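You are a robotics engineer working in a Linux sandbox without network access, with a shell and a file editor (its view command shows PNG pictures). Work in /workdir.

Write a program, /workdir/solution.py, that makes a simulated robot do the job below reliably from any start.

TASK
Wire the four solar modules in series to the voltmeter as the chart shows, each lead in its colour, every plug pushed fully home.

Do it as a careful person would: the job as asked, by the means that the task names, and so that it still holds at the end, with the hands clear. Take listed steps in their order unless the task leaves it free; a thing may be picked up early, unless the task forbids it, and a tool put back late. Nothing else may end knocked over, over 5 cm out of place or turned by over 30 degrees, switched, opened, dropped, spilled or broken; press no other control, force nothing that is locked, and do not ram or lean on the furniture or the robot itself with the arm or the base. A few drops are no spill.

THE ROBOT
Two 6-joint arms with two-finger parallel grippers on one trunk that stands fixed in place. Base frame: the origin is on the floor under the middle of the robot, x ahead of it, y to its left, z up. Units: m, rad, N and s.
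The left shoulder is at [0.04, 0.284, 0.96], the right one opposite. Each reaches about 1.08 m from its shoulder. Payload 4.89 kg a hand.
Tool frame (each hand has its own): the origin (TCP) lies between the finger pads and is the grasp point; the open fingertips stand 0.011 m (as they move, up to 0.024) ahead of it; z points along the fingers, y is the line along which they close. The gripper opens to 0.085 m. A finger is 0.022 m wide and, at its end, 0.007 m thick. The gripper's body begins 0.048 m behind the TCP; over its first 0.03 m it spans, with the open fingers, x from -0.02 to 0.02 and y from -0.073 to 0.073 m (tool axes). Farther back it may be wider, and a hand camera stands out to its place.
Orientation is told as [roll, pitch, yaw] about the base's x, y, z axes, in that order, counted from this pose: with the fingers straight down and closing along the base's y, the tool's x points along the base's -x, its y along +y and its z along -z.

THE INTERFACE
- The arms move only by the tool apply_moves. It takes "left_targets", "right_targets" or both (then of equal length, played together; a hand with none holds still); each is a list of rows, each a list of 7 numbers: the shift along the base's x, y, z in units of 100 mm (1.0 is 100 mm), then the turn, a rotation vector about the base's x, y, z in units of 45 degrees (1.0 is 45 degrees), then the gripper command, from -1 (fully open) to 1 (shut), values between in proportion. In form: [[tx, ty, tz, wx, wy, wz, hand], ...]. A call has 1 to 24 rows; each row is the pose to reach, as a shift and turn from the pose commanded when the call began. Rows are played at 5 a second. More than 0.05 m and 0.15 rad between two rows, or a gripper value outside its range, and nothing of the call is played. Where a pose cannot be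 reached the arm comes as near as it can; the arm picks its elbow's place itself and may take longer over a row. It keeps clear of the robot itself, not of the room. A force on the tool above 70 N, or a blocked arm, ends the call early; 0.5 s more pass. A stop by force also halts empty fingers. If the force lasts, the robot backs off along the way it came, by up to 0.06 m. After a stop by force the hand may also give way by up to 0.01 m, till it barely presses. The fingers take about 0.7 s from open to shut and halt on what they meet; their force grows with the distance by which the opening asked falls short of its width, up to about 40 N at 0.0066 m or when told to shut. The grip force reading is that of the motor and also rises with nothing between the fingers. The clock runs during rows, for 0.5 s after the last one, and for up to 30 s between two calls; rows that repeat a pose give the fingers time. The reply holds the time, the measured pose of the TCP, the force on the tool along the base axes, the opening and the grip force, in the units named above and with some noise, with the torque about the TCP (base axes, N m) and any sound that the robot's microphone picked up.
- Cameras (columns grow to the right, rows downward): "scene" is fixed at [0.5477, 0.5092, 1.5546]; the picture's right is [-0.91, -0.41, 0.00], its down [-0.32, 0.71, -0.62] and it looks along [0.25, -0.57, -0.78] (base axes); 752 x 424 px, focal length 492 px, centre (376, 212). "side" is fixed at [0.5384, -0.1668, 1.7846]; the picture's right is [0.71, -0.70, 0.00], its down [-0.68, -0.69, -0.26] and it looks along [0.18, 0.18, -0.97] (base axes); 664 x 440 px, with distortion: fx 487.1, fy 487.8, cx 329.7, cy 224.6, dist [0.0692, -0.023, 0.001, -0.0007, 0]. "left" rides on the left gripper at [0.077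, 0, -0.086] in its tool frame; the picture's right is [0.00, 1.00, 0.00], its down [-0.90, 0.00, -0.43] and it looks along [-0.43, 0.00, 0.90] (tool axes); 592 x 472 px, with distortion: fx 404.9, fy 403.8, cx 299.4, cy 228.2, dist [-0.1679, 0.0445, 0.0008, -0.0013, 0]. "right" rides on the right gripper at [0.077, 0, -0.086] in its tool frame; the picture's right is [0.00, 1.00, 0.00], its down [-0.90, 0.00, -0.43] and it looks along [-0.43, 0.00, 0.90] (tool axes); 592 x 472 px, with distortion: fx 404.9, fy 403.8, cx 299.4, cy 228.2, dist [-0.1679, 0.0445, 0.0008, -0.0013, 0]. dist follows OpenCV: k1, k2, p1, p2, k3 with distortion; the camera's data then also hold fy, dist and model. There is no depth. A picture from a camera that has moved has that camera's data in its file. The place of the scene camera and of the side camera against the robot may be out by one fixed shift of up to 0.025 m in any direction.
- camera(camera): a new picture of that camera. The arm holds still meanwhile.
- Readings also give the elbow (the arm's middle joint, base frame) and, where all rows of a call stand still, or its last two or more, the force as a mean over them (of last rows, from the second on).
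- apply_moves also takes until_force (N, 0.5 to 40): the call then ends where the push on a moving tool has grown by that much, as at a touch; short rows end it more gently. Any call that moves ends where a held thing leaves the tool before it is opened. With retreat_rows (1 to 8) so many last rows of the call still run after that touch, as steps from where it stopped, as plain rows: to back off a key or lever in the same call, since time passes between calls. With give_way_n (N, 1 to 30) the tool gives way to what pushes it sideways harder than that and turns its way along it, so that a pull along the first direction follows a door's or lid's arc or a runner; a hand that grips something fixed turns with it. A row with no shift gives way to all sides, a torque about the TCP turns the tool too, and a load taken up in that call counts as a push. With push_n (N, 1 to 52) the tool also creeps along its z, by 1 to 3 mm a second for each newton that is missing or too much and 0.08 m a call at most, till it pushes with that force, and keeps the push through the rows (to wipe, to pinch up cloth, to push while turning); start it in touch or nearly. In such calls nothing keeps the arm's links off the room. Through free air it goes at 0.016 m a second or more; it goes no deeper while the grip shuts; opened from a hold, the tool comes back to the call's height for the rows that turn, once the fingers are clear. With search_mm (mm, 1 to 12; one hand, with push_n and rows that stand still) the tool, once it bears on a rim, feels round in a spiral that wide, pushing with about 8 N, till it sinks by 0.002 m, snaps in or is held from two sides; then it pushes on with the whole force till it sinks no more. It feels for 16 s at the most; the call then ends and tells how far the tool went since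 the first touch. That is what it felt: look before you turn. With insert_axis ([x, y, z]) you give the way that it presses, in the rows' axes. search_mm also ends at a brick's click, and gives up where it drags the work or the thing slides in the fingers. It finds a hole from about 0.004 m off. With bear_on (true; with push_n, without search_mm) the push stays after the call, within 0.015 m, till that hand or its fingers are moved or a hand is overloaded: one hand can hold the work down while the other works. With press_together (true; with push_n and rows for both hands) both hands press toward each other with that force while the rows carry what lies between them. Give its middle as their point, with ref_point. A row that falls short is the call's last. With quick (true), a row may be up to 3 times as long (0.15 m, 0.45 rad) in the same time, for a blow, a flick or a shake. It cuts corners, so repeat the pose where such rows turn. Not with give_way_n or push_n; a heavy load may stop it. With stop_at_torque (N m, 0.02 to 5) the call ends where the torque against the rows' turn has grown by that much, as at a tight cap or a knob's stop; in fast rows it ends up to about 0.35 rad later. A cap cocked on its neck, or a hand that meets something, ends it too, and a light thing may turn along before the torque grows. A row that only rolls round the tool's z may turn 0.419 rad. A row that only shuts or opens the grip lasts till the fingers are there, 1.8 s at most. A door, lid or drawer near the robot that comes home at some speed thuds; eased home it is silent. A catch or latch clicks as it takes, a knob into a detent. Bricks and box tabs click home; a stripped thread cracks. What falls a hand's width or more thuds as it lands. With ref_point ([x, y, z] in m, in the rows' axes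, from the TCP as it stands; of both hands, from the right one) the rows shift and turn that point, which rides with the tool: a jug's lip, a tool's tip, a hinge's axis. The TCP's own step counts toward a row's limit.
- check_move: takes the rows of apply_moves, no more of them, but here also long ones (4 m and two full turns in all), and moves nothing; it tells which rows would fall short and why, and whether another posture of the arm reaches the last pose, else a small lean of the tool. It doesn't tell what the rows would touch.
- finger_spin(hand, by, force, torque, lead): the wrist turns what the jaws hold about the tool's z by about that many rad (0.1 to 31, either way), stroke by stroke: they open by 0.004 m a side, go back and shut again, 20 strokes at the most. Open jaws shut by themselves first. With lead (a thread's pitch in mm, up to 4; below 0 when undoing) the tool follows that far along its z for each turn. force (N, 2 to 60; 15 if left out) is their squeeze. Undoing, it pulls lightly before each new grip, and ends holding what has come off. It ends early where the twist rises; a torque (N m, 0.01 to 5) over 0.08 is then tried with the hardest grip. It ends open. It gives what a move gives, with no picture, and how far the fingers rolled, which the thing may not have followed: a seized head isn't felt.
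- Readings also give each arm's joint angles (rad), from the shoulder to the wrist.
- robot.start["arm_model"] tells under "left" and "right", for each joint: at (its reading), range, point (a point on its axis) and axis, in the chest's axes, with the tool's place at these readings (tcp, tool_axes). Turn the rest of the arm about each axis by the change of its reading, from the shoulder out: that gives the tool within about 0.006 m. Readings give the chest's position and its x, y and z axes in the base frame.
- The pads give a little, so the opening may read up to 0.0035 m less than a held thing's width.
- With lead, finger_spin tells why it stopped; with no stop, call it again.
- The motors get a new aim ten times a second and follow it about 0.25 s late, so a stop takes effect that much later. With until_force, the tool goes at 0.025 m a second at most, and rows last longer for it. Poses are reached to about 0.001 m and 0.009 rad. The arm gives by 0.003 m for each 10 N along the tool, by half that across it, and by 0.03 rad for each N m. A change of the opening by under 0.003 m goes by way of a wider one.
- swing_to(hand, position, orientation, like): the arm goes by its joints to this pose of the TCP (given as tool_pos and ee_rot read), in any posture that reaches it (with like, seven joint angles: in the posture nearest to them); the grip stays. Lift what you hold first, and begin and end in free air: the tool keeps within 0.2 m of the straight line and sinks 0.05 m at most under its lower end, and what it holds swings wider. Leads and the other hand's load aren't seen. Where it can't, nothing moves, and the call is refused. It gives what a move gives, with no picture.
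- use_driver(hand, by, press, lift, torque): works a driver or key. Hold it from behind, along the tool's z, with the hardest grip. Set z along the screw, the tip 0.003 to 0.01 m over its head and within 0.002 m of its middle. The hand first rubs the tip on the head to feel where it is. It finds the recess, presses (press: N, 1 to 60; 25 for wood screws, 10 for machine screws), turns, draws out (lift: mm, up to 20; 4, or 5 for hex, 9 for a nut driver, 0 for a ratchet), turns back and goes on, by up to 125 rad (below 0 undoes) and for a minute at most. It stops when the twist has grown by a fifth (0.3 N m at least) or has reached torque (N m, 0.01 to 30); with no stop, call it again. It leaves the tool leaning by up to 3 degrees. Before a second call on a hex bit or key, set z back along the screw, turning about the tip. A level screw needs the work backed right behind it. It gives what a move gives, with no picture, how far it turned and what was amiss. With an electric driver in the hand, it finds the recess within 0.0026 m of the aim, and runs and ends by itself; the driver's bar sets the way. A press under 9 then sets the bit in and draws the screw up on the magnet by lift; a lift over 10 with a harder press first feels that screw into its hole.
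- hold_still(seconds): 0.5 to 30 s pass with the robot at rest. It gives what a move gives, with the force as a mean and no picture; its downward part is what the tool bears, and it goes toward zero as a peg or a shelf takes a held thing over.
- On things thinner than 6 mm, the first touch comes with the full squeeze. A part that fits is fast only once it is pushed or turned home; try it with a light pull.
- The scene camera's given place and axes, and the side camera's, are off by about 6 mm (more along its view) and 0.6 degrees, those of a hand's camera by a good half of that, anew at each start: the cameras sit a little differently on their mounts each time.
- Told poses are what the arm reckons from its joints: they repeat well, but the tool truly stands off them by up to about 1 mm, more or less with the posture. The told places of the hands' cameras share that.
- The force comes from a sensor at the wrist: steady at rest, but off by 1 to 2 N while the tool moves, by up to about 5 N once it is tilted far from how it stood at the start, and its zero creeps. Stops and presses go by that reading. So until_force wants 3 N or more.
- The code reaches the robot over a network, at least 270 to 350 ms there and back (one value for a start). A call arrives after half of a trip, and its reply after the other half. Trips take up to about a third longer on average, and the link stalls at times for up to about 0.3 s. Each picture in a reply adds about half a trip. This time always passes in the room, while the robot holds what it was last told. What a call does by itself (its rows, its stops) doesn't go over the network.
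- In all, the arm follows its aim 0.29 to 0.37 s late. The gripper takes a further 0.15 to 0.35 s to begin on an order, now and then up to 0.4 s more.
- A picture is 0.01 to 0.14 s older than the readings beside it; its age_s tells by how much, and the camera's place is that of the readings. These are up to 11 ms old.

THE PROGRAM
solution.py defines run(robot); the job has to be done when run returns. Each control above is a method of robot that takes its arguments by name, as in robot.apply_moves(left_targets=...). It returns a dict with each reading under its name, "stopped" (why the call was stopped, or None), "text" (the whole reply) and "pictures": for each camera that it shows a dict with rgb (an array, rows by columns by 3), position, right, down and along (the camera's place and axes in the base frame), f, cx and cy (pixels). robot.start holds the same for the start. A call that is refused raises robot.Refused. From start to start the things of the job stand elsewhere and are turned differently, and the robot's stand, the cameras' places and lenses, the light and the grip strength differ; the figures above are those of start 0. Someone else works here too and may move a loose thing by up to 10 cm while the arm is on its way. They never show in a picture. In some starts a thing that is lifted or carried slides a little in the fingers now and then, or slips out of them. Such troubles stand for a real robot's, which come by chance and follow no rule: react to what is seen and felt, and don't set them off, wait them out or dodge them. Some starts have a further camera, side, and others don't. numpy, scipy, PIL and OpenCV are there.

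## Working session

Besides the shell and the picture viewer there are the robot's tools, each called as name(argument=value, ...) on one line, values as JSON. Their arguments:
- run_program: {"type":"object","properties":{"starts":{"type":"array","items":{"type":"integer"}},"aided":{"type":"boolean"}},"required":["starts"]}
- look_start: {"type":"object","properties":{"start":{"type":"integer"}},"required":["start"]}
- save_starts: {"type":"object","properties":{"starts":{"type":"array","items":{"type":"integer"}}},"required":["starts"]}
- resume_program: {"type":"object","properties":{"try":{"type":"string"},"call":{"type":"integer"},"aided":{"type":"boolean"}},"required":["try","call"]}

Start 0 reads:
t: 0.0
left_tool_pos: [0.5172, 0.2165, 1.0541]
left_ee_rot: [0.0, 0.0, 0.0]
left_ft_force: [0.0, 0.0, 0.0]
left_wrist_torque: [0.0, 0.0, 0.0]
left_opening: 0.0853
left_grip_force: 0.1
left_joint angles: [0.147, 0.0, 0.0, 1.799, 1.799, 1.571, 0.147]
left_elbow: [0.059, 0.4128, 1.385]
right_tool_pos: [0.551, -0.3106, 1.1377]
right_ee_rot: [0.0, 0.0, 0.0]
right_ft_force: [0.0, 0.0, 0.0]
right_wrist_torque: [0.0, 0.0, 0.0]
right_opening: 0.0853
right_grip_force: 0.0
right_joint angles: [-0.049, -0.016, 0.0, 1.6, 1.585, 1.571, -0.051]
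right_elbow: [0.053, -0.413, 1.3848]
chest position: [0.0001, -0.0, 0.96]
chest axes: [[1.0, -0.0004, 0.0], [0.0004, 1.0, 0.0], [0.0, 0.0, 1.0]]
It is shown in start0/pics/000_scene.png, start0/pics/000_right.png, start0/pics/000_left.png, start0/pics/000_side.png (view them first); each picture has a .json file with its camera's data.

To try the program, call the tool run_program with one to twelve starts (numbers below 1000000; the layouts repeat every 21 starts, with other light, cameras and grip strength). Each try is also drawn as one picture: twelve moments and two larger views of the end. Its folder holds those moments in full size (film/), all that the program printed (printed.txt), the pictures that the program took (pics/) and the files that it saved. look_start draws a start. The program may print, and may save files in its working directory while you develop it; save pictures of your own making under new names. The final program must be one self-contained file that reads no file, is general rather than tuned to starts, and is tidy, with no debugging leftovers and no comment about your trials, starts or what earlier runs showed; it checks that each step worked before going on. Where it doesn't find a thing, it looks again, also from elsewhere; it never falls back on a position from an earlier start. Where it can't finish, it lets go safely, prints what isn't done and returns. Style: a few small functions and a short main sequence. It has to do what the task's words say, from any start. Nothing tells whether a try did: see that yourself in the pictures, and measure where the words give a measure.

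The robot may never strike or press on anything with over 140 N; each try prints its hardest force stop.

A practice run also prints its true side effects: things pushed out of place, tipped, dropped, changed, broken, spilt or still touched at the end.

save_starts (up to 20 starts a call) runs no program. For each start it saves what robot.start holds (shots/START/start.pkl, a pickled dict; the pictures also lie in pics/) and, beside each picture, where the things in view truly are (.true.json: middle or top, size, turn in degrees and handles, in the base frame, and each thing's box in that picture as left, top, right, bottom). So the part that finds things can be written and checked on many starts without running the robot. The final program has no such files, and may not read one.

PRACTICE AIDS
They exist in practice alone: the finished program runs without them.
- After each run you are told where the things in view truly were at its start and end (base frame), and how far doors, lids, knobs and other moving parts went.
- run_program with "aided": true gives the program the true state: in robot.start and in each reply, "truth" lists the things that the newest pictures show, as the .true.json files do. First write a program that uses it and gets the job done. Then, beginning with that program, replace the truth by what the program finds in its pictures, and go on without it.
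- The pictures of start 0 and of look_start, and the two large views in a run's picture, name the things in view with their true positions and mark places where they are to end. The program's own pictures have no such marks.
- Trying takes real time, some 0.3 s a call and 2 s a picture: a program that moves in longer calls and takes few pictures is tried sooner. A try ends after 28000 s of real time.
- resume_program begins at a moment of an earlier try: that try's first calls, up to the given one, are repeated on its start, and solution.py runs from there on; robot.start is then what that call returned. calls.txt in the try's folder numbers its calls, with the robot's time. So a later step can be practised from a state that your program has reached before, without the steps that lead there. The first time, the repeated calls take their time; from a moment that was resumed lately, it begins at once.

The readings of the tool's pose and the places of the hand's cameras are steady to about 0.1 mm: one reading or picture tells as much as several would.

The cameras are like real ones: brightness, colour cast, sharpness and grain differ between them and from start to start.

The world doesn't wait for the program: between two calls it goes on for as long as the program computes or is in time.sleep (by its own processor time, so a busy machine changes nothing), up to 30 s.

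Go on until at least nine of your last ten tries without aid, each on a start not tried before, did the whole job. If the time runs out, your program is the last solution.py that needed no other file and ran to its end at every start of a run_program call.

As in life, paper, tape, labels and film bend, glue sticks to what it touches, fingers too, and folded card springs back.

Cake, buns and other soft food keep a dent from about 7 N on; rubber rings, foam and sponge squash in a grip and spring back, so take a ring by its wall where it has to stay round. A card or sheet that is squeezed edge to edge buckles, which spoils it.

```bash
cd /workdir; ls -laR . | head -50; cat start0/pics/*.json; nproc; python3 -c "import cv2, scipy, numpy; print(cv2.__version__, scipy.__version__, numpy.__version__)"
```

```text
.:
total 16
drwxr-xr-x  4 agent agent 4096 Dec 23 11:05 .
drwxr-xr-x 22 root  root  4096 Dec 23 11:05 ..
drwxr-xr-x  2 agent agent 4096 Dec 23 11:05 pics
drwxr-xr-x  3 agent agent 4096 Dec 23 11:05 start0

./pics:
total 8
drwxr-xr-x 2 agent agent 4096 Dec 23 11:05 .
drwxr-xr-x 4 agent agent 4096 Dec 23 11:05 ..

./start0:
total 12
drwxr-xr-x 3 agent agent 4096 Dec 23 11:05 .
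drwxr-xr-x 4 agent agent 4096 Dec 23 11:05 ..
drwxr-xr-x 2 agent agent 4096 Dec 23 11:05 pics

./start0/pics:
total 1624
drwxr-xr-x 2 agent agent   4096 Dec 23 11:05 .
drwxr-xr-x 3 agent agent   4096 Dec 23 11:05 ..
-rw-r--r-- 1 agent agent    273 Jan  1  1970 000_left.json
-rw-r--r-- 1 agent agent 348911 Jan  1  1970 000_left.png
-rw-r--r-- 1 agent agent    273 Jan  1  1970 000_right.json
-rw-r--r-- 1 agent agent 342671 Jan  1  1970 000_right.png
-rw-r--r-- 1 agent agent    198 Jan  1  1970 000_scene.json
-rw-r--r-- 1 agent agent 531134 Jan  1  1970 000_scene.png
-rw-r--r-- 1 agent agent    274 Jan  1  1970 000_side.json
-rw-r--r-- 1 agent agent 407285 Jan  1  1970 000_side.png
{"position": [0.4419, 0.2165, 1.141], "right": [0.0003, 1.0, 0.0011], "down": [0.9029, -0.0007, 0.4299], "along": [0.4299, 0.0008, -0.9029], "f": 404.9, "cx": 299.4, "cy": 228.2, "fy": 403.8, "dist": [-0.1679, 0.0445, 0.0008, -0.0013, 0], "model": "radial", "age_s": 0.043}{"position": [0.4738, -0.3095, 1.2232], "right": [-0.0005, 1.0, 0.0012], "down": [0.9026, -0.0, 0.4307], "along": [0.4307, 0.0013, -0.9026], "f": 404.9, "cx": 299.4, "cy": 228.2, "fy": 403.8, "dist": [-0.1679, 0.0445, 0.0008, -0.0013, 0], "model": "radial", "age_s": 0.025}{"position": [0.5477, 0.5092, 1.5546], "right": [-0.9142, -0.4052, 0.0], "down": [-0.3165, 0.7142, -0.6243], "along": [0.253, -0.5708, -0.7812], "f": 492.4, "cx": 376.0, "cy": 212.0, "age_s": 0.037}{"position": [0.5384, -0.1668, 1.7846], "right": [0.7134, -0.7008, 0.0], "down": [-0.677, -0.6892, -0.2584], "along": [0.1811, 0.1843, -0.966], "f": 487.1, "cx": 329.7, "cy": 224.6, "fy": 487.8, "dist": [0.0692, -0.023, 0.001, -0.0007, 0], "model": "radial", "age_s": 0.022}2
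4.12.0 1.16.1 2.3.5
```

View /workdir/start0/pics/000_scene.png

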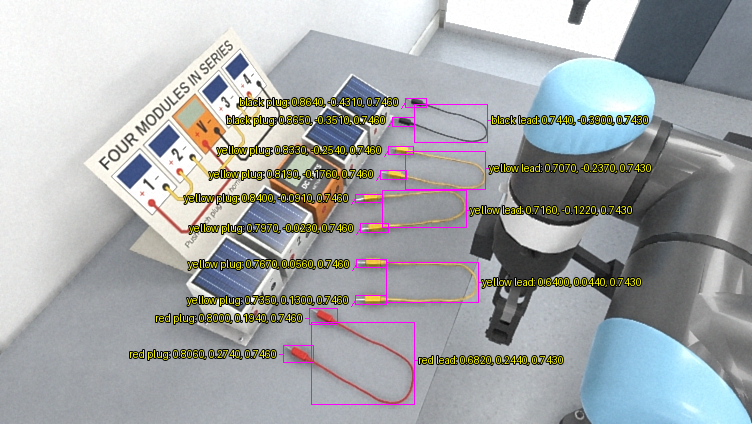

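View /workdir/start0/pics/000_right.png

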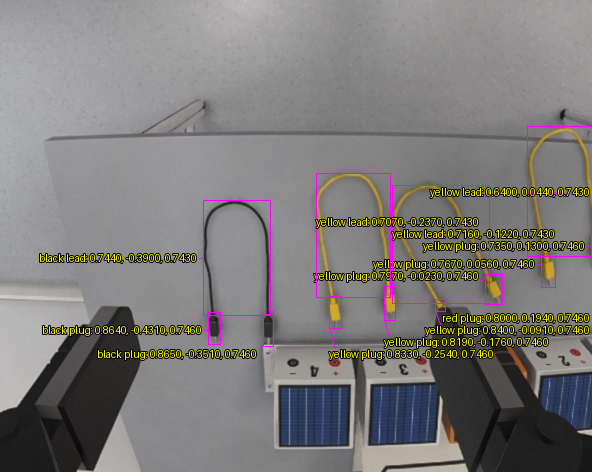

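View /workdir/start0/pics/000_left.png

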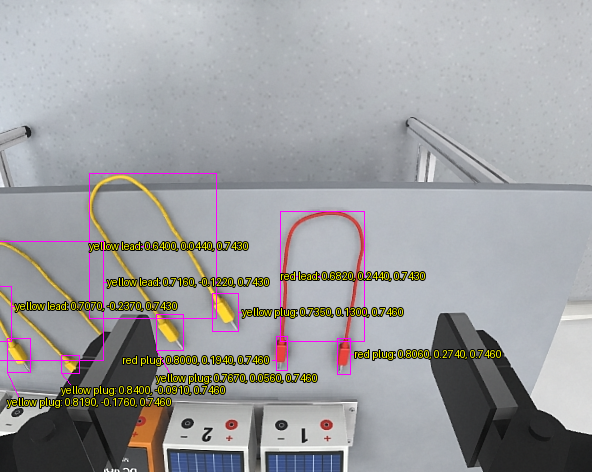

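View /workdir/start0/pics/000_side.png

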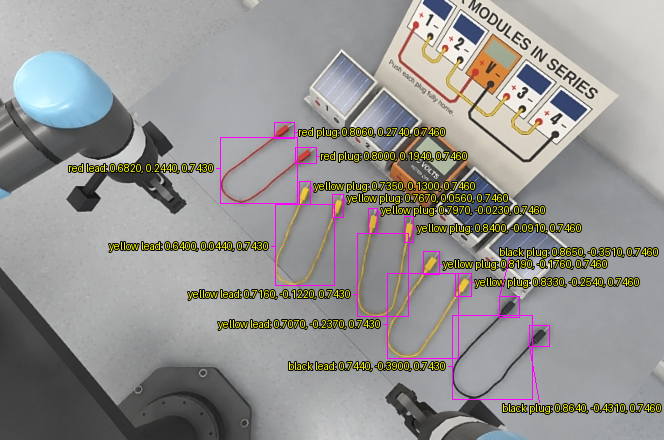

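save_starts(starts=[0,1,2,3,4,5,6,7,8,9,10,11,12,13,14,15,16,17,18,19])

```text
shots/0: start.pkl, pics/000_scene.true.json, pics/000_right.true.json, pics/000_left.true.json, pics/000_side.true.json
shots/1: start.pkl, pics/000_scene.true.json, pics/000_right.true.json, pics/000_left.true.json, pics/000_side.true.json
shots/2: start.pkl, pics/000_scene.true.json, pics/000_right.true.json, pics/000_left.true.json, pics/000_side.true.json
shots/3: start.pkl, pics/000_scene.true.json, pics/000_right.true.json, pics/000_left.true.json, pics/000_side.true.json
shots/4: start.pkl, pics/000_scene.true.json, pics/000_right.true.json, pics/000_left.true.json, pics/000_side.true.json
shots/5: start.pkl, pics/000_scene.true.json, pics/000_right.true.json, pics/000_left.true.json, pics/000_side.true.json
shots/6: start.pkl, pics/000_scene.true.json, pics/000_right.true.json, pics/000_left.true.json, pics/000_side.true.json
shots/7: start.pkl, pics/000_scene.true.json, pics/000_right.true.json, pics/000_left.true.json, pics/000_side.true.json
shots/8: start.pkl, pics/000_scene.true.json, pics/000_right.true.json, pics/000_left.true.json, pics/000_side.true.json
shots/9: start.pkl, pics/000_scene.true.json, pics/000_right.true.json, pics/000_left.true.json, pics/000_side.true.json
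shots/10: start.pkl, pics/000_scene.true.json, pics/000_right.true.json, pics/000_left.true.json, pics/000_side.true.json
shots/11: start.pkl, pics/000_scene.true.json, pics/000_right.true.json, pics/000_left.true.json, pics/000_side.true.json
shots/12: start.pkl, pics/000_scene.true.json, pics/000_right.true.json, pics/000_left.true.json, pics/000_side.true.json
shots/13: start.pkl, pics/000_scene.true.json, pics/000_right.true.json, pics/000_left.true.json, pics/000_side.true.json
shots/14: start.pkl, pics/000_scene.true.json, pics/000_right.true.json, pics/000_left.true.json, pics/000_side.true.json
shots/15: start.pkl, pics/000_scene.true.json, pics/000_right.true.json, pics/000_left.true.json, pics/000_side.true.json
shots/16: start.pkl, pics/000_scene.true.json, pics/000_right.true.json, pics/000_left.true.json, pics/000_side.true.json
shots/17: start.pkl, pics/000_scene.true.json, pics/000_right.true.json, pics/000_left.true.json, pics/000_side.true.json
shots/18: start.pkl, pics/000_scene.true.json, pics/000_right.true.json, pics/000_left.true.json, pics/000_side.true.json
shots/19: start.pkl, pics/000_scene.true.json, pics/000_right.true.json, pics/000_left.true.json, pics/000_side.true.json
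```

save_starts(starts=[20])

```text
shots/20: start.pkl, pics/000_scene.true.json, pics/000_right.true.json, pics/000_left.true.json, pics/000_side.true.json
```

```bash
cd /workdir; ls shots/0/pics; cat shots/0/pics/000_scene.true.json; echo; python3 -c "
import pickle, numpy as np
d=pickle.load(open('shots/0/start.pkl','rb'))
for k,v in d.items():
    if k=='pictures':
        for c,p in v.items(): print(c,{a:(b if a!='rgb' else b.shape) for a,b in p.items()})
    else: print(k,v)
"
```

```text
000_left.json
000_left.png
000_left.true.json
000_right.json
000_right.png
000_right.true.json
000_scene.json
000_scene.png
000_scene.true.json
000_side.json
000_side.png
000_side.true.json
{"time_s": 0.0, "things": [{"name": "red lead", "centre": [0.682, 0.244, 0.743], "corners": [[0.773, 0.196, 0.746], [0.78, 0.276, 0.746], [0.617, 0.278, 0.742], [0.616, 0.219, 0.742]], "top_z": 0.746, "box": [311, 322, 414, 404]}, {"name": "red plug", "centre": [0.806, 0.274, 0.746], "size": [0.013, 0.013, 0.058], "yaw": -95.0, "tilt": 90, "foot_top_z": [0.74, 0.753], "box": [283, 345, 313, 362]}, {"name": "red plug", "centre": [0.8, 0.194, 0.746], "size": [0.013, 0.013, 0.058], "yaw": -95.0, "tilt": 90, "foot_top_z": [0.74, 0.753], "box": [309, 308, 337, 324]}, {"name": "yellow lead", "centre": [0.64, 0.044, 0.743], "corners": [[0.593, -0.01, 0.742], [0.742, 0.046, 0.746], [0.71, 0.119, 0.746], [0.565, 0.038, 0.742]], "top_z": 0.746, "box": [386, 262, 478, 302]}, {"name": "yellow plug", "centre": [0.735, 0.13, 0.746], "size": [0.013, 0.013, 0.058], "yaw": -66.0, "tilt": 90, "foot_top_z": [0.74, 0.753], "box": [355, 295, 386, 304]}, {"name": "yellow plug", "centre": [0.767, 0.056, 0.746], "size": [0.013, 0.013, 0.058], "yaw": -66.0, "tilt": 90, "foot_top_z": [0.74, 0.753], "box": [356, 259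, 386, 267]}, {"name": "yellow lead", "centre": [0.716, -0.122, 0.743], "corners": [[0.678, -0.182, 0.742], [0.817, -0.105, 0.746], [0.774, -0.037, 0.746], [0.642, -0.139, 0.742]], "top_z": 0.746, "box": [382, 190, 466, 227]}, {"name": "yellow plug", "centre": [0.797, -0.023, 0.746], "size": [0.013, 0.013, 0.058], "yaw": -58.0, "tilt": 90, "foot_top_z": [0.74, 0.753], "box": [360, 223, 388, 232]}, {"name": "yellow plug", "centre": [0.84, -0.091, 0.746], "size": [0.013, 0.013, 0.058], "yaw": -58.0, "tilt": 90, "foot_top_z": [0.74, 0.753], "box": [355, 194, 382, 202]}, {"name": "yellow lead", "centre": [0.707, -0.237, 0.743], "corners": [[0.649, -0.279, 0.742], [0.807, -0.259, 0.746], [0.792, -0.18, 0.746], [0.632, -0.225, 0.742]], "top_z": 0.746, "box": [405, 151, 485, 189]}, {"name": "yellow plug", "centre": [0.819, -0.176, 0.746], "size": [0.013, 0.013, 0.058], "yaw": -80.0, "tilt": 90, "foot_top_z": [0.74, 0.753], "box": [380, 170, 406, 179]}, {"name": "yellow plug", "centre": [0.833, -0.254, 0.746], "size": [0.013, 0.013, 0.058], "yaw": -80.0, "tilt": 90, "foot_top_z": [0.74, 0.753], "box": [388, 146, 413, 154]}, {"name": "black lead", "centre": [0.744, -0.39, 0.743], "corners": [[0.676, -0.416, 0.742], [0.837, -0.431, 0.746], [0.838, -0.351, 0.746], [0.674, -0.365, 0.742]], "top_z": 0.746, "box": [414, 104, 487, 142]}, {"name": "black plug", "centre": [0.865, -0.351, 0.746], "size": [0.013, 0.013, 0.058], "yaw": -91.0, "tilt": 90, "foot_top_z": [0.74, 0.753], "box": [392, 117, 414, 126]}, {"name": "black plug", "centre": [0.864, -0.431, 0.746], "size": [0.013, 0.013, 0.058], "yaw": -91.0, "tilt": 90, "foot_top_z": [0.74, 0.753], "box": [405, 98, 426, 107]}]}
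stopped None
text t: 0.0
left_tool_pos: [0.5172, 0.2165, 1.0541]
left_ee_rot: [0.0, 0.0, 0.0]
left_ft_force: [0.0, 0.0, 0.0]
left_wrist_torque: [0.0, 0.0, 0.0]
left_opening: 0.0853
left_grip_force: 0.1
left_joint angles: [0.147, 0.0, 0.0, 1.799, 1.799, 1.571, 0.147]
left_elbow: [0.059, 0.4128, 1.385]
right_tool_pos: [0.551, -0.3106, 1.1377]
right_ee_rot: [0.0, 0.0, 0.0]
right_ft_force: [0.0, 0.0, 0.0]
right_wrist_torque: [0.0, 0.0, 0.0]
right_opening: 0.0853
right_grip_force: 0.0
right_joint angles: [-0.049, -0.016, 0.0, 1.6, 1.585, 1.571, -0.051]
right_elbow: [0.053, -0.413, 1.3848]
chest position: [0.0001, -0.0, 0.96]
chest axes: [[1.0, -0.0004, 0.0], [0.0004, 1.0, 0.0], [0.0, 0.0, 1.0]]
t 0.0
left_tool_pos [0.5172, 0.2165, 1.0541]
left_ee_rot [0.0, 0.0, 0.0]
left_ft_force [0.0, 0.0, 0.0]
left_wrist_torque [0.0, 0.0, 0.0]
left_opening 0.0853
left_grip_force 0.1
left_joint angles [0.147, 0.0, 0.0, 1.799, 1.799, 1.571, 0.147]
left_elbow [0.059, 0.4128, 1.385]
right_tool_pos [0.551, -0.3106, 1.1377]
right_ee_rot [0.0, 0.0, 0.0]
right_ft_force [0.0, 0.0, 0.0]
right_wrist_torque [0.0, 0.0, 0.0]
right_opening 0.0853
right_grip_force 0.0
right_joint angles [-0.049, -0.016, 0.0, 1.6, 1.585, 1.571, -0.051]
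right_elbow [0.053, -0.413, 1.3848]
chest position [0.0001, -0.0, 0.96]
chest axes [[1.0, -0.0004, 0.0], [0.0004, 1.0, 0.0], [0.0, 0.0, 1.0]]
scene {'position': array([0.5477, 0.5092, 1.5546]), 'right': array([-0.9142, -0.4052,  0.    ]), 'down': array([-0.3165,  0.7142, -0.6243]), 'along': array([ 0.253 , -0.5708, -0.7812]), 'f': 492.4, 'cx': 376.0, 'cy': 212.0, 'age_s': 0.037, 'rgb': (424, 752, 3)}
right {'position': array([ 0.4738, -0.3095,  1.2232]), 'right': array([-5.0e-04,  1.0e+00,  1.2e-03]), 'down': array([ 0.9026, -0.    ,  0.4307]), 'along': array([ 0.4307,  0.0013, -0.9026]), 'f': 404.9, 'cx': 299.4, 'cy': 228.2, 'fy': 403.8, 'dist': array([-0.1679,  0.0445,  0.0008, -0.0013,  0.    ]), 'model': 'radial', 'age_s': 0.025, 'rgb': (472, 592, 3)}
left {'position': array([0.4419, 0.2165, 1.141 ]), 'right': array([3.0e-04, 1.0e+00, 1.1e-03]), 'down': array([ 9.029e-01, -7.000e-04,  4.299e-01]), 'along': array([ 4.299e-01,  8.000e-04, -9.029e-01]), 'f': 404.9, 'cx': 299.4, 'cy': 228.2, 'fy': 403.8, 'dist': array([-0.1679,  0.0445,  0.0008, -0.0013,  0.    ]), 'model': 'radial', 'age_s': 0.043, 'rgb': (472, 592, 3)}
side {'position': array([ 0.5384, -0.1668,  1.7846]), 'right': array([ 0.7134, -0.7008,  0.    ]), 'down': array([-0.677 , -0.6892, -0.2584]), 'along': array([ 0.1811,  0.1843, -0.966 ]), 'f': 487.1, 'cx': 329.7, 'cy': 224.6, 'fy': 487.8, 'dist': array([ 0.0692, -0.023 ,  0.001 , -0.0007,  0.    ]), 'model': 'radial', 'age_s': 0.022, 'rgb': (440, 664, 3)}
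arm_model {'left': {'at': [0.14748, 0.0007, 0.0, 1.79856, 1.79926, 1.5708, 0.14731], 'range': [[-2.96706, 2.96706], [-1.65806, 1.95477], [0.0, 0.0], [0.03491, 2.86234], [-1.15192, 4.76475], [-2.96706, 2.96706], [-3.05433, 3.05433]], 'point': [[0.06, 0.42, 0.0], [0.0397, 0.2835, 0.0], [0.0397, 0.2835, 0.0], [0.0593, 0.413, 0.425], [0.4369, 0.3569, 0.3362], [0.4183, 0.2313, 0.3362], [0.5172, 0.2166, 0.2362]], 'axis': [[0.0, 0.0, -1.0], [0.1469, 0.9891, 0.0], [0.0, 0.0, 0.0], [0.1469, 0.9891, 0.0], [-0.1469, -0.9891, 0.0], [0.9891, -0.1469, -0.0001], [0.0001, 0.0, 1.0]], 'slides': [False, False, False, False, False, False, False], 'tcp': [0.5172, 0.2166, 0.0941], 'tool_axes': [[-1.0, 0.0002, 0.0001], [0.0002, 1.0, 0.0], [-0.0001, 0.0, -1.0]]}, 'right': {'at': [-0.04957, -0.01623, 0.0, 1.60047, 1.58476, 1.57097, -0.05027], 'range': [[-2.96706, 2.96706], [-1.65806, 1.95477], [0.0, 0.0], [0.03491, 2.86234], [-1.15192, 4.76475], [-2.96706, 2.96706], [-3.05433, 3.05433]], 'point': [[0.06, -0.42, 0.0], [0.0668, -0.2822, 0.0], [0.0668, -0.2822, 0.0], [0.0535, -0.4127, 0.4249], [0.4449, -0.4321, 0.4197], [0.4512, -0.3052, 0.4197], [0.5512, -0.3102, 0.3198]], 'axis': [[0.0, 0.0, 1.0], [0.0495, 0.9988, 0.0], [0.0, 0.0, 0.0], [0.0495, 0.9988, 0.0], [-0.0495, -0.9988, 0.0], [-0.9988, 0.0495, -0.0005], [0.0005, -0.0002, -1.0]], 'slides': [False, False, False, False, False, False, False], 'tcp': [0.5512, -0.3102, 0.1777], 'tool_axes': [[-1.0, -0.0007, -0.0005], [-0.0007, 1.0, -0.0002], [0.0005, -0.0002, -1.0]]}}
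```

```bash
cd /workdir; mkdir -p tmp; cat > tmp/mont.py <<'E'
import pickle, numpy as np, cv2, json
ims=[]
for s in range(21):
    d=pickle.load(open(f'shots/{s}/start.pkl','rb'))
    print(s, list(d['pictures']), d['left_tool_pos'], d['right_tool_pos'], d['chest position'], d['chest axes'][0], [ (p['rgb'].shape[:2],p['f']) for p in d['pictures'].values()], d['pictures']['scene']['position'])
    im=cv2.resize(d['pictures']['scene']['rgb'][:,:,::-1],(660,372))
    cv2.putText(im,str(s),(10,30),0,1,(0,0,255),2)
    ims.append(im)
for k in range(0,21,9):
    a=ims[k:k+9]
    while len(a)%3: a.append(np.zeros_like(ims[0]))
    cv2.imwrite(f'tmp/m{k}.png',np.vstack([np.hstack(a[i:i+3]) for i in range(0,len(a),3)]))
for s in range(21):
    t=json.load(open(f'shots/{s}/pics/000_side.true.json'))['things']
    print(s,[(x['name'][0],*x['centre'],x['yaw']) for x in t if 'plug' in x['name']], set(x['name'] for x in t)-{'red plug','red lead','yellow plug','yellow lead','black plug','black lead'})
E
python3 tmp/mont.py
```

```text
0 ['scene', 'right', 'left', 'side'] [0.5172, 0.2165, 1.0541] [0.551, -0.3106, 1.1377] [0.0001, -0.0, 0.96] [1.0, -0.0004, 0.0] [((424, 752), 492.4), ((472, 592), 404.9), ((472, 592), 404.9), ((440, 664), 487.1)] [0.5477 0.5092 1.5546]
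1 ['scene', 'right', 'left', 'side'] [0.6645, 0.222, 1.0604] [0.7021, -0.2907, 1.0327] [-0.0, 0.0, 0.9599] [1.0, -0.0004, 0.0] [((424, 752), 582.5), ((472, 592), 404.9), ((472, 592), 404.9), ((440, 664), 484.2)] [0.4975 0.7637 1.0752]
2 ['scene', 'right', 'left', 'side'] [0.5221, 0.2035, 1.0393] [0.5194, -0.2122, 1.033] [0.0, -0.0001, 0.96] [1.0, -0.0004, 0.0] [((424, 752), 503.1), ((472, 592), 404.9), ((472, 592), 404.9), ((440, 664), 495.3)] [0.2758 0.5972 1.2586]
3 ['scene', 'right', 'left', 'side'] [0.5412, 0.1459, 1.1238] [0.5138, -0.2241, 1.0378] [0.0, 0.0, 0.9599] [1.0, -0.0004, 0.0] [((424, 752), 530.6), ((472, 592), 404.9), ((472, 592), 404.9), ((440, 664), 562.6)] [ 0.4846 -0.4152  1.6401]
4 ['scene', 'right', 'left', 'side'] [0.519, 0.2123, 1.128] [0.6386, -0.2577, 1.1101] [-0.0001, 0.0, 0.96] [1.0, -0.0004, 0.0] [((424, 752), 455.8), ((472, 592), 404.9), ((472, 592), 404.9), ((440, 664), 489.9)] [0.5634 0.6193 1.4227]
5 ['scene', 'right', 'left', 'side'] [0.5333, 0.1728, 1.0577] [0.6473, -0.4384, 1.1192] [0.0002, 0.0001, 0.9599] [1.0, 0.0, 0.0] [((424, 752), 544.4), ((472, 592), 404.9), ((472, 592), 404.9), ((440, 664), 588.6)] [0.3418 0.6174 1.0765]
6 ['scene', 'right', 'left', 'side'] [0.5451, 0.1287, 1.1097] [0.5788, -0.2692, 1.0798] [0.0001, -0.0002, 0.9602] [1.0, -0.0004, 0.0] [((424, 752), 507.2), ((472, 592), 404.9), ((472, 592), 404.9), ((440, 664), 588.6)] [0.5192 0.4149 1.6003]
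7 ['scene', 'right', 'left', 'side'] [0.6145, 0.35, 1.0788] [0.5283, -0.1863, 1.1171] [-0.0002, 0.0001, 0.96] [1.0, -0.0004, 0.0] [((424, 752), 513.4), ((472, 592), 404.9), ((472, 592), 404.9), ((440, 664), 547.5)] [0.5228 0.2712 1.7307]
8 ['scene', 'right', 'left', 'side'] [0.5274, 0.1901, 1.0907] [0.5381, -0.2599, 1.0972] [0.0001, -0.0001, 0.96] [1.0, -0.0004, 0.0] [((424, 752), 499.3), ((472, 592), 404.9), ((472, 592), 404.9), ((440, 664), 533.6)] [ 0.5171 -0.0038  1.7772]
9 ['scene', 'right', 'left', 'side'] [0.6166, 0.24, 1.0865] [0.6469, -0.2945, 1.0374] [0.0, -0.0001, 0.9599] [1.0, -0.0004, 0.0] [((424, 752), 440.7), ((472, 592), 404.9), ((472, 592), 404.9), ((440, 664), 588.6)] [ 0.6795 -0.5602  1.6123]
10 ['scene', 'right', 'left', 'side'] [0.5281, 0.1889, 1.0483] [0.5834, -0.2272, 1.0354] [0.0, 0.0, 0.9601] [1.0, -0.0004, 0.0] [((424, 752), 519.2), ((472, 592), 404.9), ((472, 592), 404.9), ((440, 664), 451.5)] [0.4935 0.7436 1.0761]
11 ['scene', 'right', 'left', 'side'] [0.5897, 0.2098, 1.1095] [0.5405, -0.2529, 1.1392] [-0.0001, -0.0, 0.9602] [1.0, -0.0004, 0.0] [((424, 752), 517.6), ((472, 592), 404.9), ((472, 592), 404.9), ((440, 664), 456.2)] [0.4475 0.5999 1.4101]
12 ['scene', 'right', 'left', 'side'] [0.54, 0.1489, 1.1275] [0.5678, -0.2068, 1.133] [-0.0001, -0.0, 0.96] [1.0, -0.0004, 0.0] [((424, 752), 536.4), ((472, 592), 404.9), ((472, 592), 404.9), ((440, 664), 588.6)] [0.3026 0.6895 1.0658]
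13 ['scene', 'right', 'left', 'side'] [0.5379, 0.158, 1.1371] [0.6388, -0.3797, 1.095] [-0.0, 0.0001, 0.9602] [1.0, -0.0004, 0.0] [((424, 752), 468.5), ((472, 592), 404.9), ((472, 592), 404.9), ((440, 664), 580.6)] [0.546  0.6058 1.473 ]
14 ['scene', 'right', 'left', 'side'] [0.6583, 0.2658, 1.0937] [0.6199, -0.2705, 1.0723] [-0.0001, -0.0001, 0.9601] [1.0, -0.0004, 0.0] [((424, 752), 582.5), ((472, 592), 404.9), ((472, 592), 404.9), ((440, 664), 467.1)] [0.3478 0.5943 1.423 ]
15 ['scene', 'right', 'left', 'side'] [0.5955, 0.3093, 1.1205] [0.5314, -0.1785, 1.126] [-0.0001, 0.0002, 0.9601] [1.0, 0.0, 0.0] [((424, 752), 260.2), ((472, 592), 404.9), ((472, 592), 404.9), ((440, 664), 567.8)] [0.0159 0.0146 1.487 ]
16 ['scene', 'right', 'left', 'side'] [0.6073, 0.2879, 1.0457] [0.5278, -0.1886, 1.096] [-0.0001, 0.0001, 0.9601] [1.0, 0.0, 0.0] [((424, 752), 538.3), ((472, 592), 404.9), ((472, 592), 404.9), ((440, 664), 405.6)] [0.1705 0.5239 1.1881]
17 ['scene', 'right', 'left', 'side'] [0.6276, 0.2183, 1.0463] [0.6176, -0.2822, 1.0474] [0.0003, -0.0001, 0.9599] [1.0, -0.0004, 0.0] [((424, 752), 582.5), ((472, 592), 404.9), ((472, 592), 404.9), ((440, 664), 526.8)] [0.1523 0.966  1.1526]
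18 ['scene', 'right', 'left', 'side'] [0.5469, 0.1241, 1.0692] [0.5524, -0.3813, 1.0864] [-0.0, 0.0001, 0.9599] [1.0, -0.0004, 0.0] [((424, 752), 465.4), ((472, 592), 404.9), ((472, 592), 404.9), ((440, 664), 542.4)] [0.4859 0.5395 1.4355]
19 ['scene', 'right', 'left', 'side'] [0.5559, 0.2725, 1.032] [0.5243, -0.1975, 1.1368] [0.0002, -0.0, 0.96] [1.0, -0.0004, 0.0] [((424, 752), 582.5), ((472, 592), 404.9), ((472, 592), 404.9), ((440, 664), 433.5)] [ 0.0961 -0.4923  1.1905]
20 ['scene', 'right', 'left', 'side'] [0.534, 0.1694, 1.1168] [0.6506, -0.261, 1.0669] [0.0001, -0.0003, 0.96] [1.0, -0.0004, 0.0] [((424, 752), 582.5), ((472, 592), 404.9), ((472, 592), 404.9), ((440, 664), 446.7)] [ 0.2611 -0.683   1.0608]
0 [('r', 0.806, 0.274, 0.746, -95.0), ('r', 0.8, 0.194, 0.746, -95.0), ('y', 0.735, 0.13, 0.746, -66.0), ('y', 0.767, 0.056, 0.746, -66.0), ('y', 0.797, -0.023, 0.746, -58.0), ('y', 0.84, -0.091, 0.746, -58.0), ('y', 0.819, -0.176, 0.746, -80.0), ('y', 0.833, -0.254, 0.746, -80.0), ('b', 0.865, -0.351, 0.746, -91.0), ('b', 0.864, -0.431, 0.746, -91.0)] set()
1 [('r', 0.728, 0.194, 0.746, -71.0), ('r', 0.752, 0.117, 0.747, -70.0), ('y', 0.856, 0.169, 0.746, -83.0), ('y', 0.866, 0.089, 0.746, -83.0), ('y', 0.825, -0.024, 0.746, -109.0), ('y', 0.8, -0.1, 0.746, -109.0), ('y', 0.802, -0.171, 0.746, -108.0), ('y', 0.777, -0.248, 0.746, -108.0), ('b', 0.79, -0.303, 0.746, -81.0), ('b', 0.802, -0.382, 0.746, -81.0)] set()
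2 [('r', 0.694, 0.216, 0.746, -90.0), ('r', 0.695, 0.136, 0.747, -90.0), ('y', 0.823, 0.136, 0.746, -93.0), ('y', 0.819, 0.056, 0.746, -93.0), ('y', 0.779, -0.014, 0.746, -76.0), ('y', 0.798, -0.092, 0.746, -79.0), ('y', 0.798, -0.14, 0.746, -99.0), ('y', 0.779, -0.219, 0.746, -104.0), ('b', 0.711, -0.273, 0.746, -87.0), ('b', 0.715, -0.353, 0.746, -87.0)] set()
3 [('r', 0.825, 0.346, 0.746, -88.0), ('r', 0.829, 0.266, 0.746, -88.0), ('y', 0.749, 0.114, 0.746, -87.0), ('y', 0.757, 0.035, 0.746, -93.0), ('y', 0.83, -0.017, 0.746, -109.0), ('y', 0.805, -0.093, 0.746, -107.0), ('y', 0.802, -0.141, 0.746, -110.0), ('y', 0.774, -0.216, 0.746, -110.0), ('b', 0.863, -0.235, 0.746, -87.0), ('b', 0.866, -0.315, 0.746, -87.0)] set()
4 [('r', 0.723, 0.288, 0.746, -95.0), ('r', 0.716, 0.208, 0.746, -95.0), ('y', 0.823, 0.121, 0.746, -99.0), ('y', 0.81, 0.042, 0.746, -99.0), ('y', 0.84, -0.106, 0.746, -92.0), ('y', 0.839, -0.186, 0.746, -91.0), ('y', 0.749, -0.117, 0.747, -92.0), ('y', 0.744, -0.195, 0.746, -93.0), ('b', 0.795, -0.294, 0.746, -123.0), ('b', 0.752, -0.362, 0.746, -123.0)] set()
5 [('r', 0.799, 0.238, 0.746, -61.0), ('r', 0.837, 0.168, 0.746, -61.0), ('y', 0.857, 0.078, 0.746, -85.0), ('y', 0.864, -0.002, 0.746, -85.0), ('y', 0.866, -0.049, 0.746, -102.0), ('y', 0.85, -0.127, 0.746, -102.0), ('y', 0.812, -0.208, 0.746, -116.0), ('y', 0.776, -0.279, 0.746, -116.0), ('b', 0.782, -0.422, 0.746, -85.0), ('b', 0.788, -0.501, 0.746, -85.0)] set()
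6 [('r', 0.785, 0.232, 0.746, -88.0), ('r', 0.787, 0.152, 0.746, -88.0), ('y', 0.735, -0.005, 0.746, -78.0), ('y', 0.752, -0.083, 0.746, -78.0), ('y', 0.842, -0.151, 0.746, -101.0), ('y', 0.812, -0.233, 0.746, -91.0), ('y', 0.841, -0.194, 0.746, -86.0), ('y', 0.847, -0.273, 0.746, -86.0), ('b', 0.828, -0.37, 0.746, -80.0), ('b', 0.841, -0.449, 0.746, -80.0)] set()
7 [('r', 0.815, 0.381, 0.746, -60.0), ('r', 0.852, 0.311, 0.746, -60.0), ('y', 0.819, 0.179, 0.746, -116.0), ('y', 0.78, 0.111, 0.746, -121.0), ('y', 0.809, 0.048, 0.746, -80.0), ('y', 0.823, -0.03, 0.746, -80.0), ('y', 0.756, -0.087, 0.746, -66.0), ('y', 0.788, -0.16, 0.746, -66.0), ('b', 0.831, -0.244, 0.746, -80.0), ('b', 0.845, -0.323, 0.746, -80.0)] set()
8 [('r', 0.818, 0.358, 0.746, -62.0), ('r', 0.856, 0.288, 0.746, -62.0), ('y', 0.762, 0.048, 0.746, -106.0), ('y', 0.74, -0.029, 0.746, -107.0), ('y', 0.859, 0.076, 0.746, -96.0), ('y', 0.851, -0.003, 0.746, -96.0), ('y', 0.814, -0.113, 0.746, -81.0), ('y', 0.826, -0.192, 0.746, -81.0), ('b', 0.862, -0.309, 0.746, -96.0), ('b', 0.853, -0.389, 0.746, -96.0)] set()
9 [('r', 0.799, 0.34, 0.746, -55.0), ('r', 0.846, 0.275, 0.746, -54.0), ('y', 0.813, 0.156, 0.747, -121.0), ('y', 0.773, 0.093, 0.746, -121.0), ('y', 0.844, 0.036, 0.746, -120.0), ('y', 0.804, -0.034, 0.746, -120.0), ('y', 0.709, -0.046, 0.746, -77.0), ('y', 0.727, -0.124, 0.746, -77.0), ('b', 0.714, -0.279, 0.746, -71.0), ('b', 0.739, -0.355, 0.746, -71.0)] set()
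10 [('r', 0.756, 0.283, 0.746, -54.0), ('r', 0.803, 0.218, 0.746, -54.0), ('y', 0.808, 0.129, 0.746, -83.0), ('y', 0.818, 0.049, 0.746, -83.0), ('y', 0.812, -0.005, 0.746, -62.0), ('y', 0.85, -0.075, 0.746, -62.0), ('y', 0.797, -0.152, 0.746, -79.0), ('y', 0.812, -0.231, 0.746, -79.0), ('b', 0.748, -0.282, 0.746, -83.0), ('b', 0.758, -0.361, 0.746, -83.0)] set()
11 [('r', 0.736, 0.185, 0.746, -97.0), ('r', 0.727, 0.106, 0.746, -97.0), ('y', 0.843, 0.134, 0.746, -73.0), ('y', 0.866, 0.057, 0.746, -73.0), ('y', 0.846, -0.008, 0.746, -99.0), ('y', 0.833, -0.087, 0.746, -99.0), ('y', 0.833, -0.14, 0.746, -95.0), ('y', 0.825, -0.22, 0.746, -95.0), ('b', 0.769, -0.293, 0.746, -84.0), ('b', 0.778, -0.372, 0.746, -84.0)] set()
12 [('r', 0.87, 0.313, 0.746, -114.0), ('r', 0.838, 0.24, 0.746, -114.0), ('y', 0.841, 0.054, 0.746, -82.0), ('y', 0.852, -0.025, 0.746, -82.0), ('y', 0.808, 0.009, 0.746, -88.0), ('y', 0.81, -0.071, 0.746, -88.0), ('y', 0.79, -0.152, 0.746, -117.0), ('y', 0.753, -0.223, 0.746, -117.0), ('b', 0.798, -0.312, 0.746, -89.0), ('b', 0.799, -0.392, 0.746, -89.0)] set()
13 [('r', 0.761, 0.284, 0.746, -105.0), ('r', 0.734, 0.201, 0.746, -102.0), ('y', 0.822, 0.195, 0.746, -110.0), ('y', 0.796, 0.119, 0.746, -110.0), ('y', 0.83, -0.013, 0.746, -121.0), ('y', 0.789, -0.081, 0.746, -121.0), ('y', 0.814, -0.179, 0.746, -94.0), ('y', 0.809, -0.259, 0.746, -94.0), ('b', 0.813, -0.326, 0.746, -112.0), ('b', 0.783, -0.4, 0.746, -112.0)] set()
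14 [('r', 0.775, 0.364, 0.746, -94.0), ('r', 0.77, 0.284, 0.746, -94.0), ('y', 0.745, 0.081, 0.746, -91.0), ('y', 0.742, 0.003, 0.747, -88.0), ('y', 0.815, 0.16, 0.746, -80.0), ('y', 0.819, 0.081, 0.746, -78.0), ('y', 0.839, -0.017, 0.746, -117.0), ('y', 0.803, -0.086, 0.746, -121.0), ('b', 0.774, -0.268, 0.746, -69.0), ('b', 0.802, -0.342, 0.746, -69.0)] set()
15 [('r', 0.824, 0.349, 0.746, -97.0), ('r', 0.814, 0.27, 0.746, -97.0), ('y', 0.814, 0.226, 0.746, -70.0), ('y', 0.841, 0.151, 0.746, -70.0), ('y', 0.798, 0.086, 0.746, -65.0), ('y', 0.831, 0.013, 0.746, -65.0), ('y', 0.731, 0.035, 0.747, -80.0), ('y', 0.745, -0.045, 0.746, -74.0), ('b', 0.858, -0.204, 0.746, -96.0), ('b', 0.849, -0.284, 0.746, -96.0)] set()
16 [('r', 0.714, 0.219, 0.746, -79.0), ('r', 0.729, 0.141, 0.746, -79.0), ('y', 0.841, 0.209, 0.746, -101.0), ('y', 0.825, 0.131, 0.746, -101.0), ('y', 0.85, 0.095, 0.746, -94.0), ('y', 0.845, 0.015, 0.746, -94.0), ('y', 0.806, -0.138, 0.746, -124.0), ('y', 0.762, -0.204, 0.746, -124.0), ('b', 0.8, -0.261, 0.746, -104.0), ('b', 0.781, -0.339, 0.746, -104.0)] set()
17 [('r', 0.822, 0.294, 0.746, -66.0), ('r', 0.855, 0.221, 0.746, -66.0), ('y', 0.781, 0.149, 0.746, -57.0), ('y', 0.819, 0.079, 0.746, -62.0), ('y', 0.792, -0.018, 0.746, -82.0), ('y', 0.791, -0.095, 0.746, -88.0), ('y', 0.795, -0.14, 0.746, -78.0), ('y', 0.811, -0.218, 0.746, -78.0), ('b', 0.835, -0.348, 0.746, -57.0), ('b', 0.878, -0.415, 0.746, -57.0)] set()
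18 [('r', 0.705, 0.226, 0.746, -53.0), ('r', 0.753, 0.162, 0.746, -53.0), ('y', 0.768, 0.086, 0.746, -77.0), ('y', 0.794, 0.017, 0.746, -78.0), ('y', 0.792, -0.038, 0.746, -62.0), ('y', 0.83, -0.109, 0.746, -61.0), ('y', 0.735, -0.15, 0.747, -74.0), ('y', 0.755, -0.227, 0.746, -76.0), ('b', 0.851, -0.378, 0.746, -92.0), ('b', 0.849, -0.458, 0.746, -92.0)] set()
19 [('r', 0.883, 0.355, 0.746, -116.0), ('r', 0.847, 0.284, 0.746, -116.0), ('y', 0.854, 0.218, 0.746, -116.0), ('y', 0.819, 0.146, 0.746, -116.0), ('y', 0.838, 0.097, 0.746, -82.0), ('y', 0.848, 0.018, 0.746, -82.0), ('y', 0.765, -0.035, 0.746, -103.0), ('y', 0.747, -0.113, 0.746, -103.0), ('b', 0.807, -0.261, 0.746, -88.0), ('b', 0.809, -0.341, 0.746, -88.0)] set()
20 [('r', 0.758, 0.272, 0.746, -117.0), ('r', 0.721, 0.202, 0.747, -117.0), ('y', 0.84, 0.189, 0.746, -119.0), ('y', 0.802, 0.119, 0.746, -119.0), ('y', 0.864, 0.015, 0.746, -99.0), ('y', 0.851, -0.064, 0.746, -99.0), ('y', 0.831, -0.149, 0.746, -101.0), ('y', 0.816, -0.228, 0.746, -101.0), ('b', 0.85, -0.268, 0.746, -92.0), ('b', 0.848, -0.348, 0.746, -92.0)] set()
```

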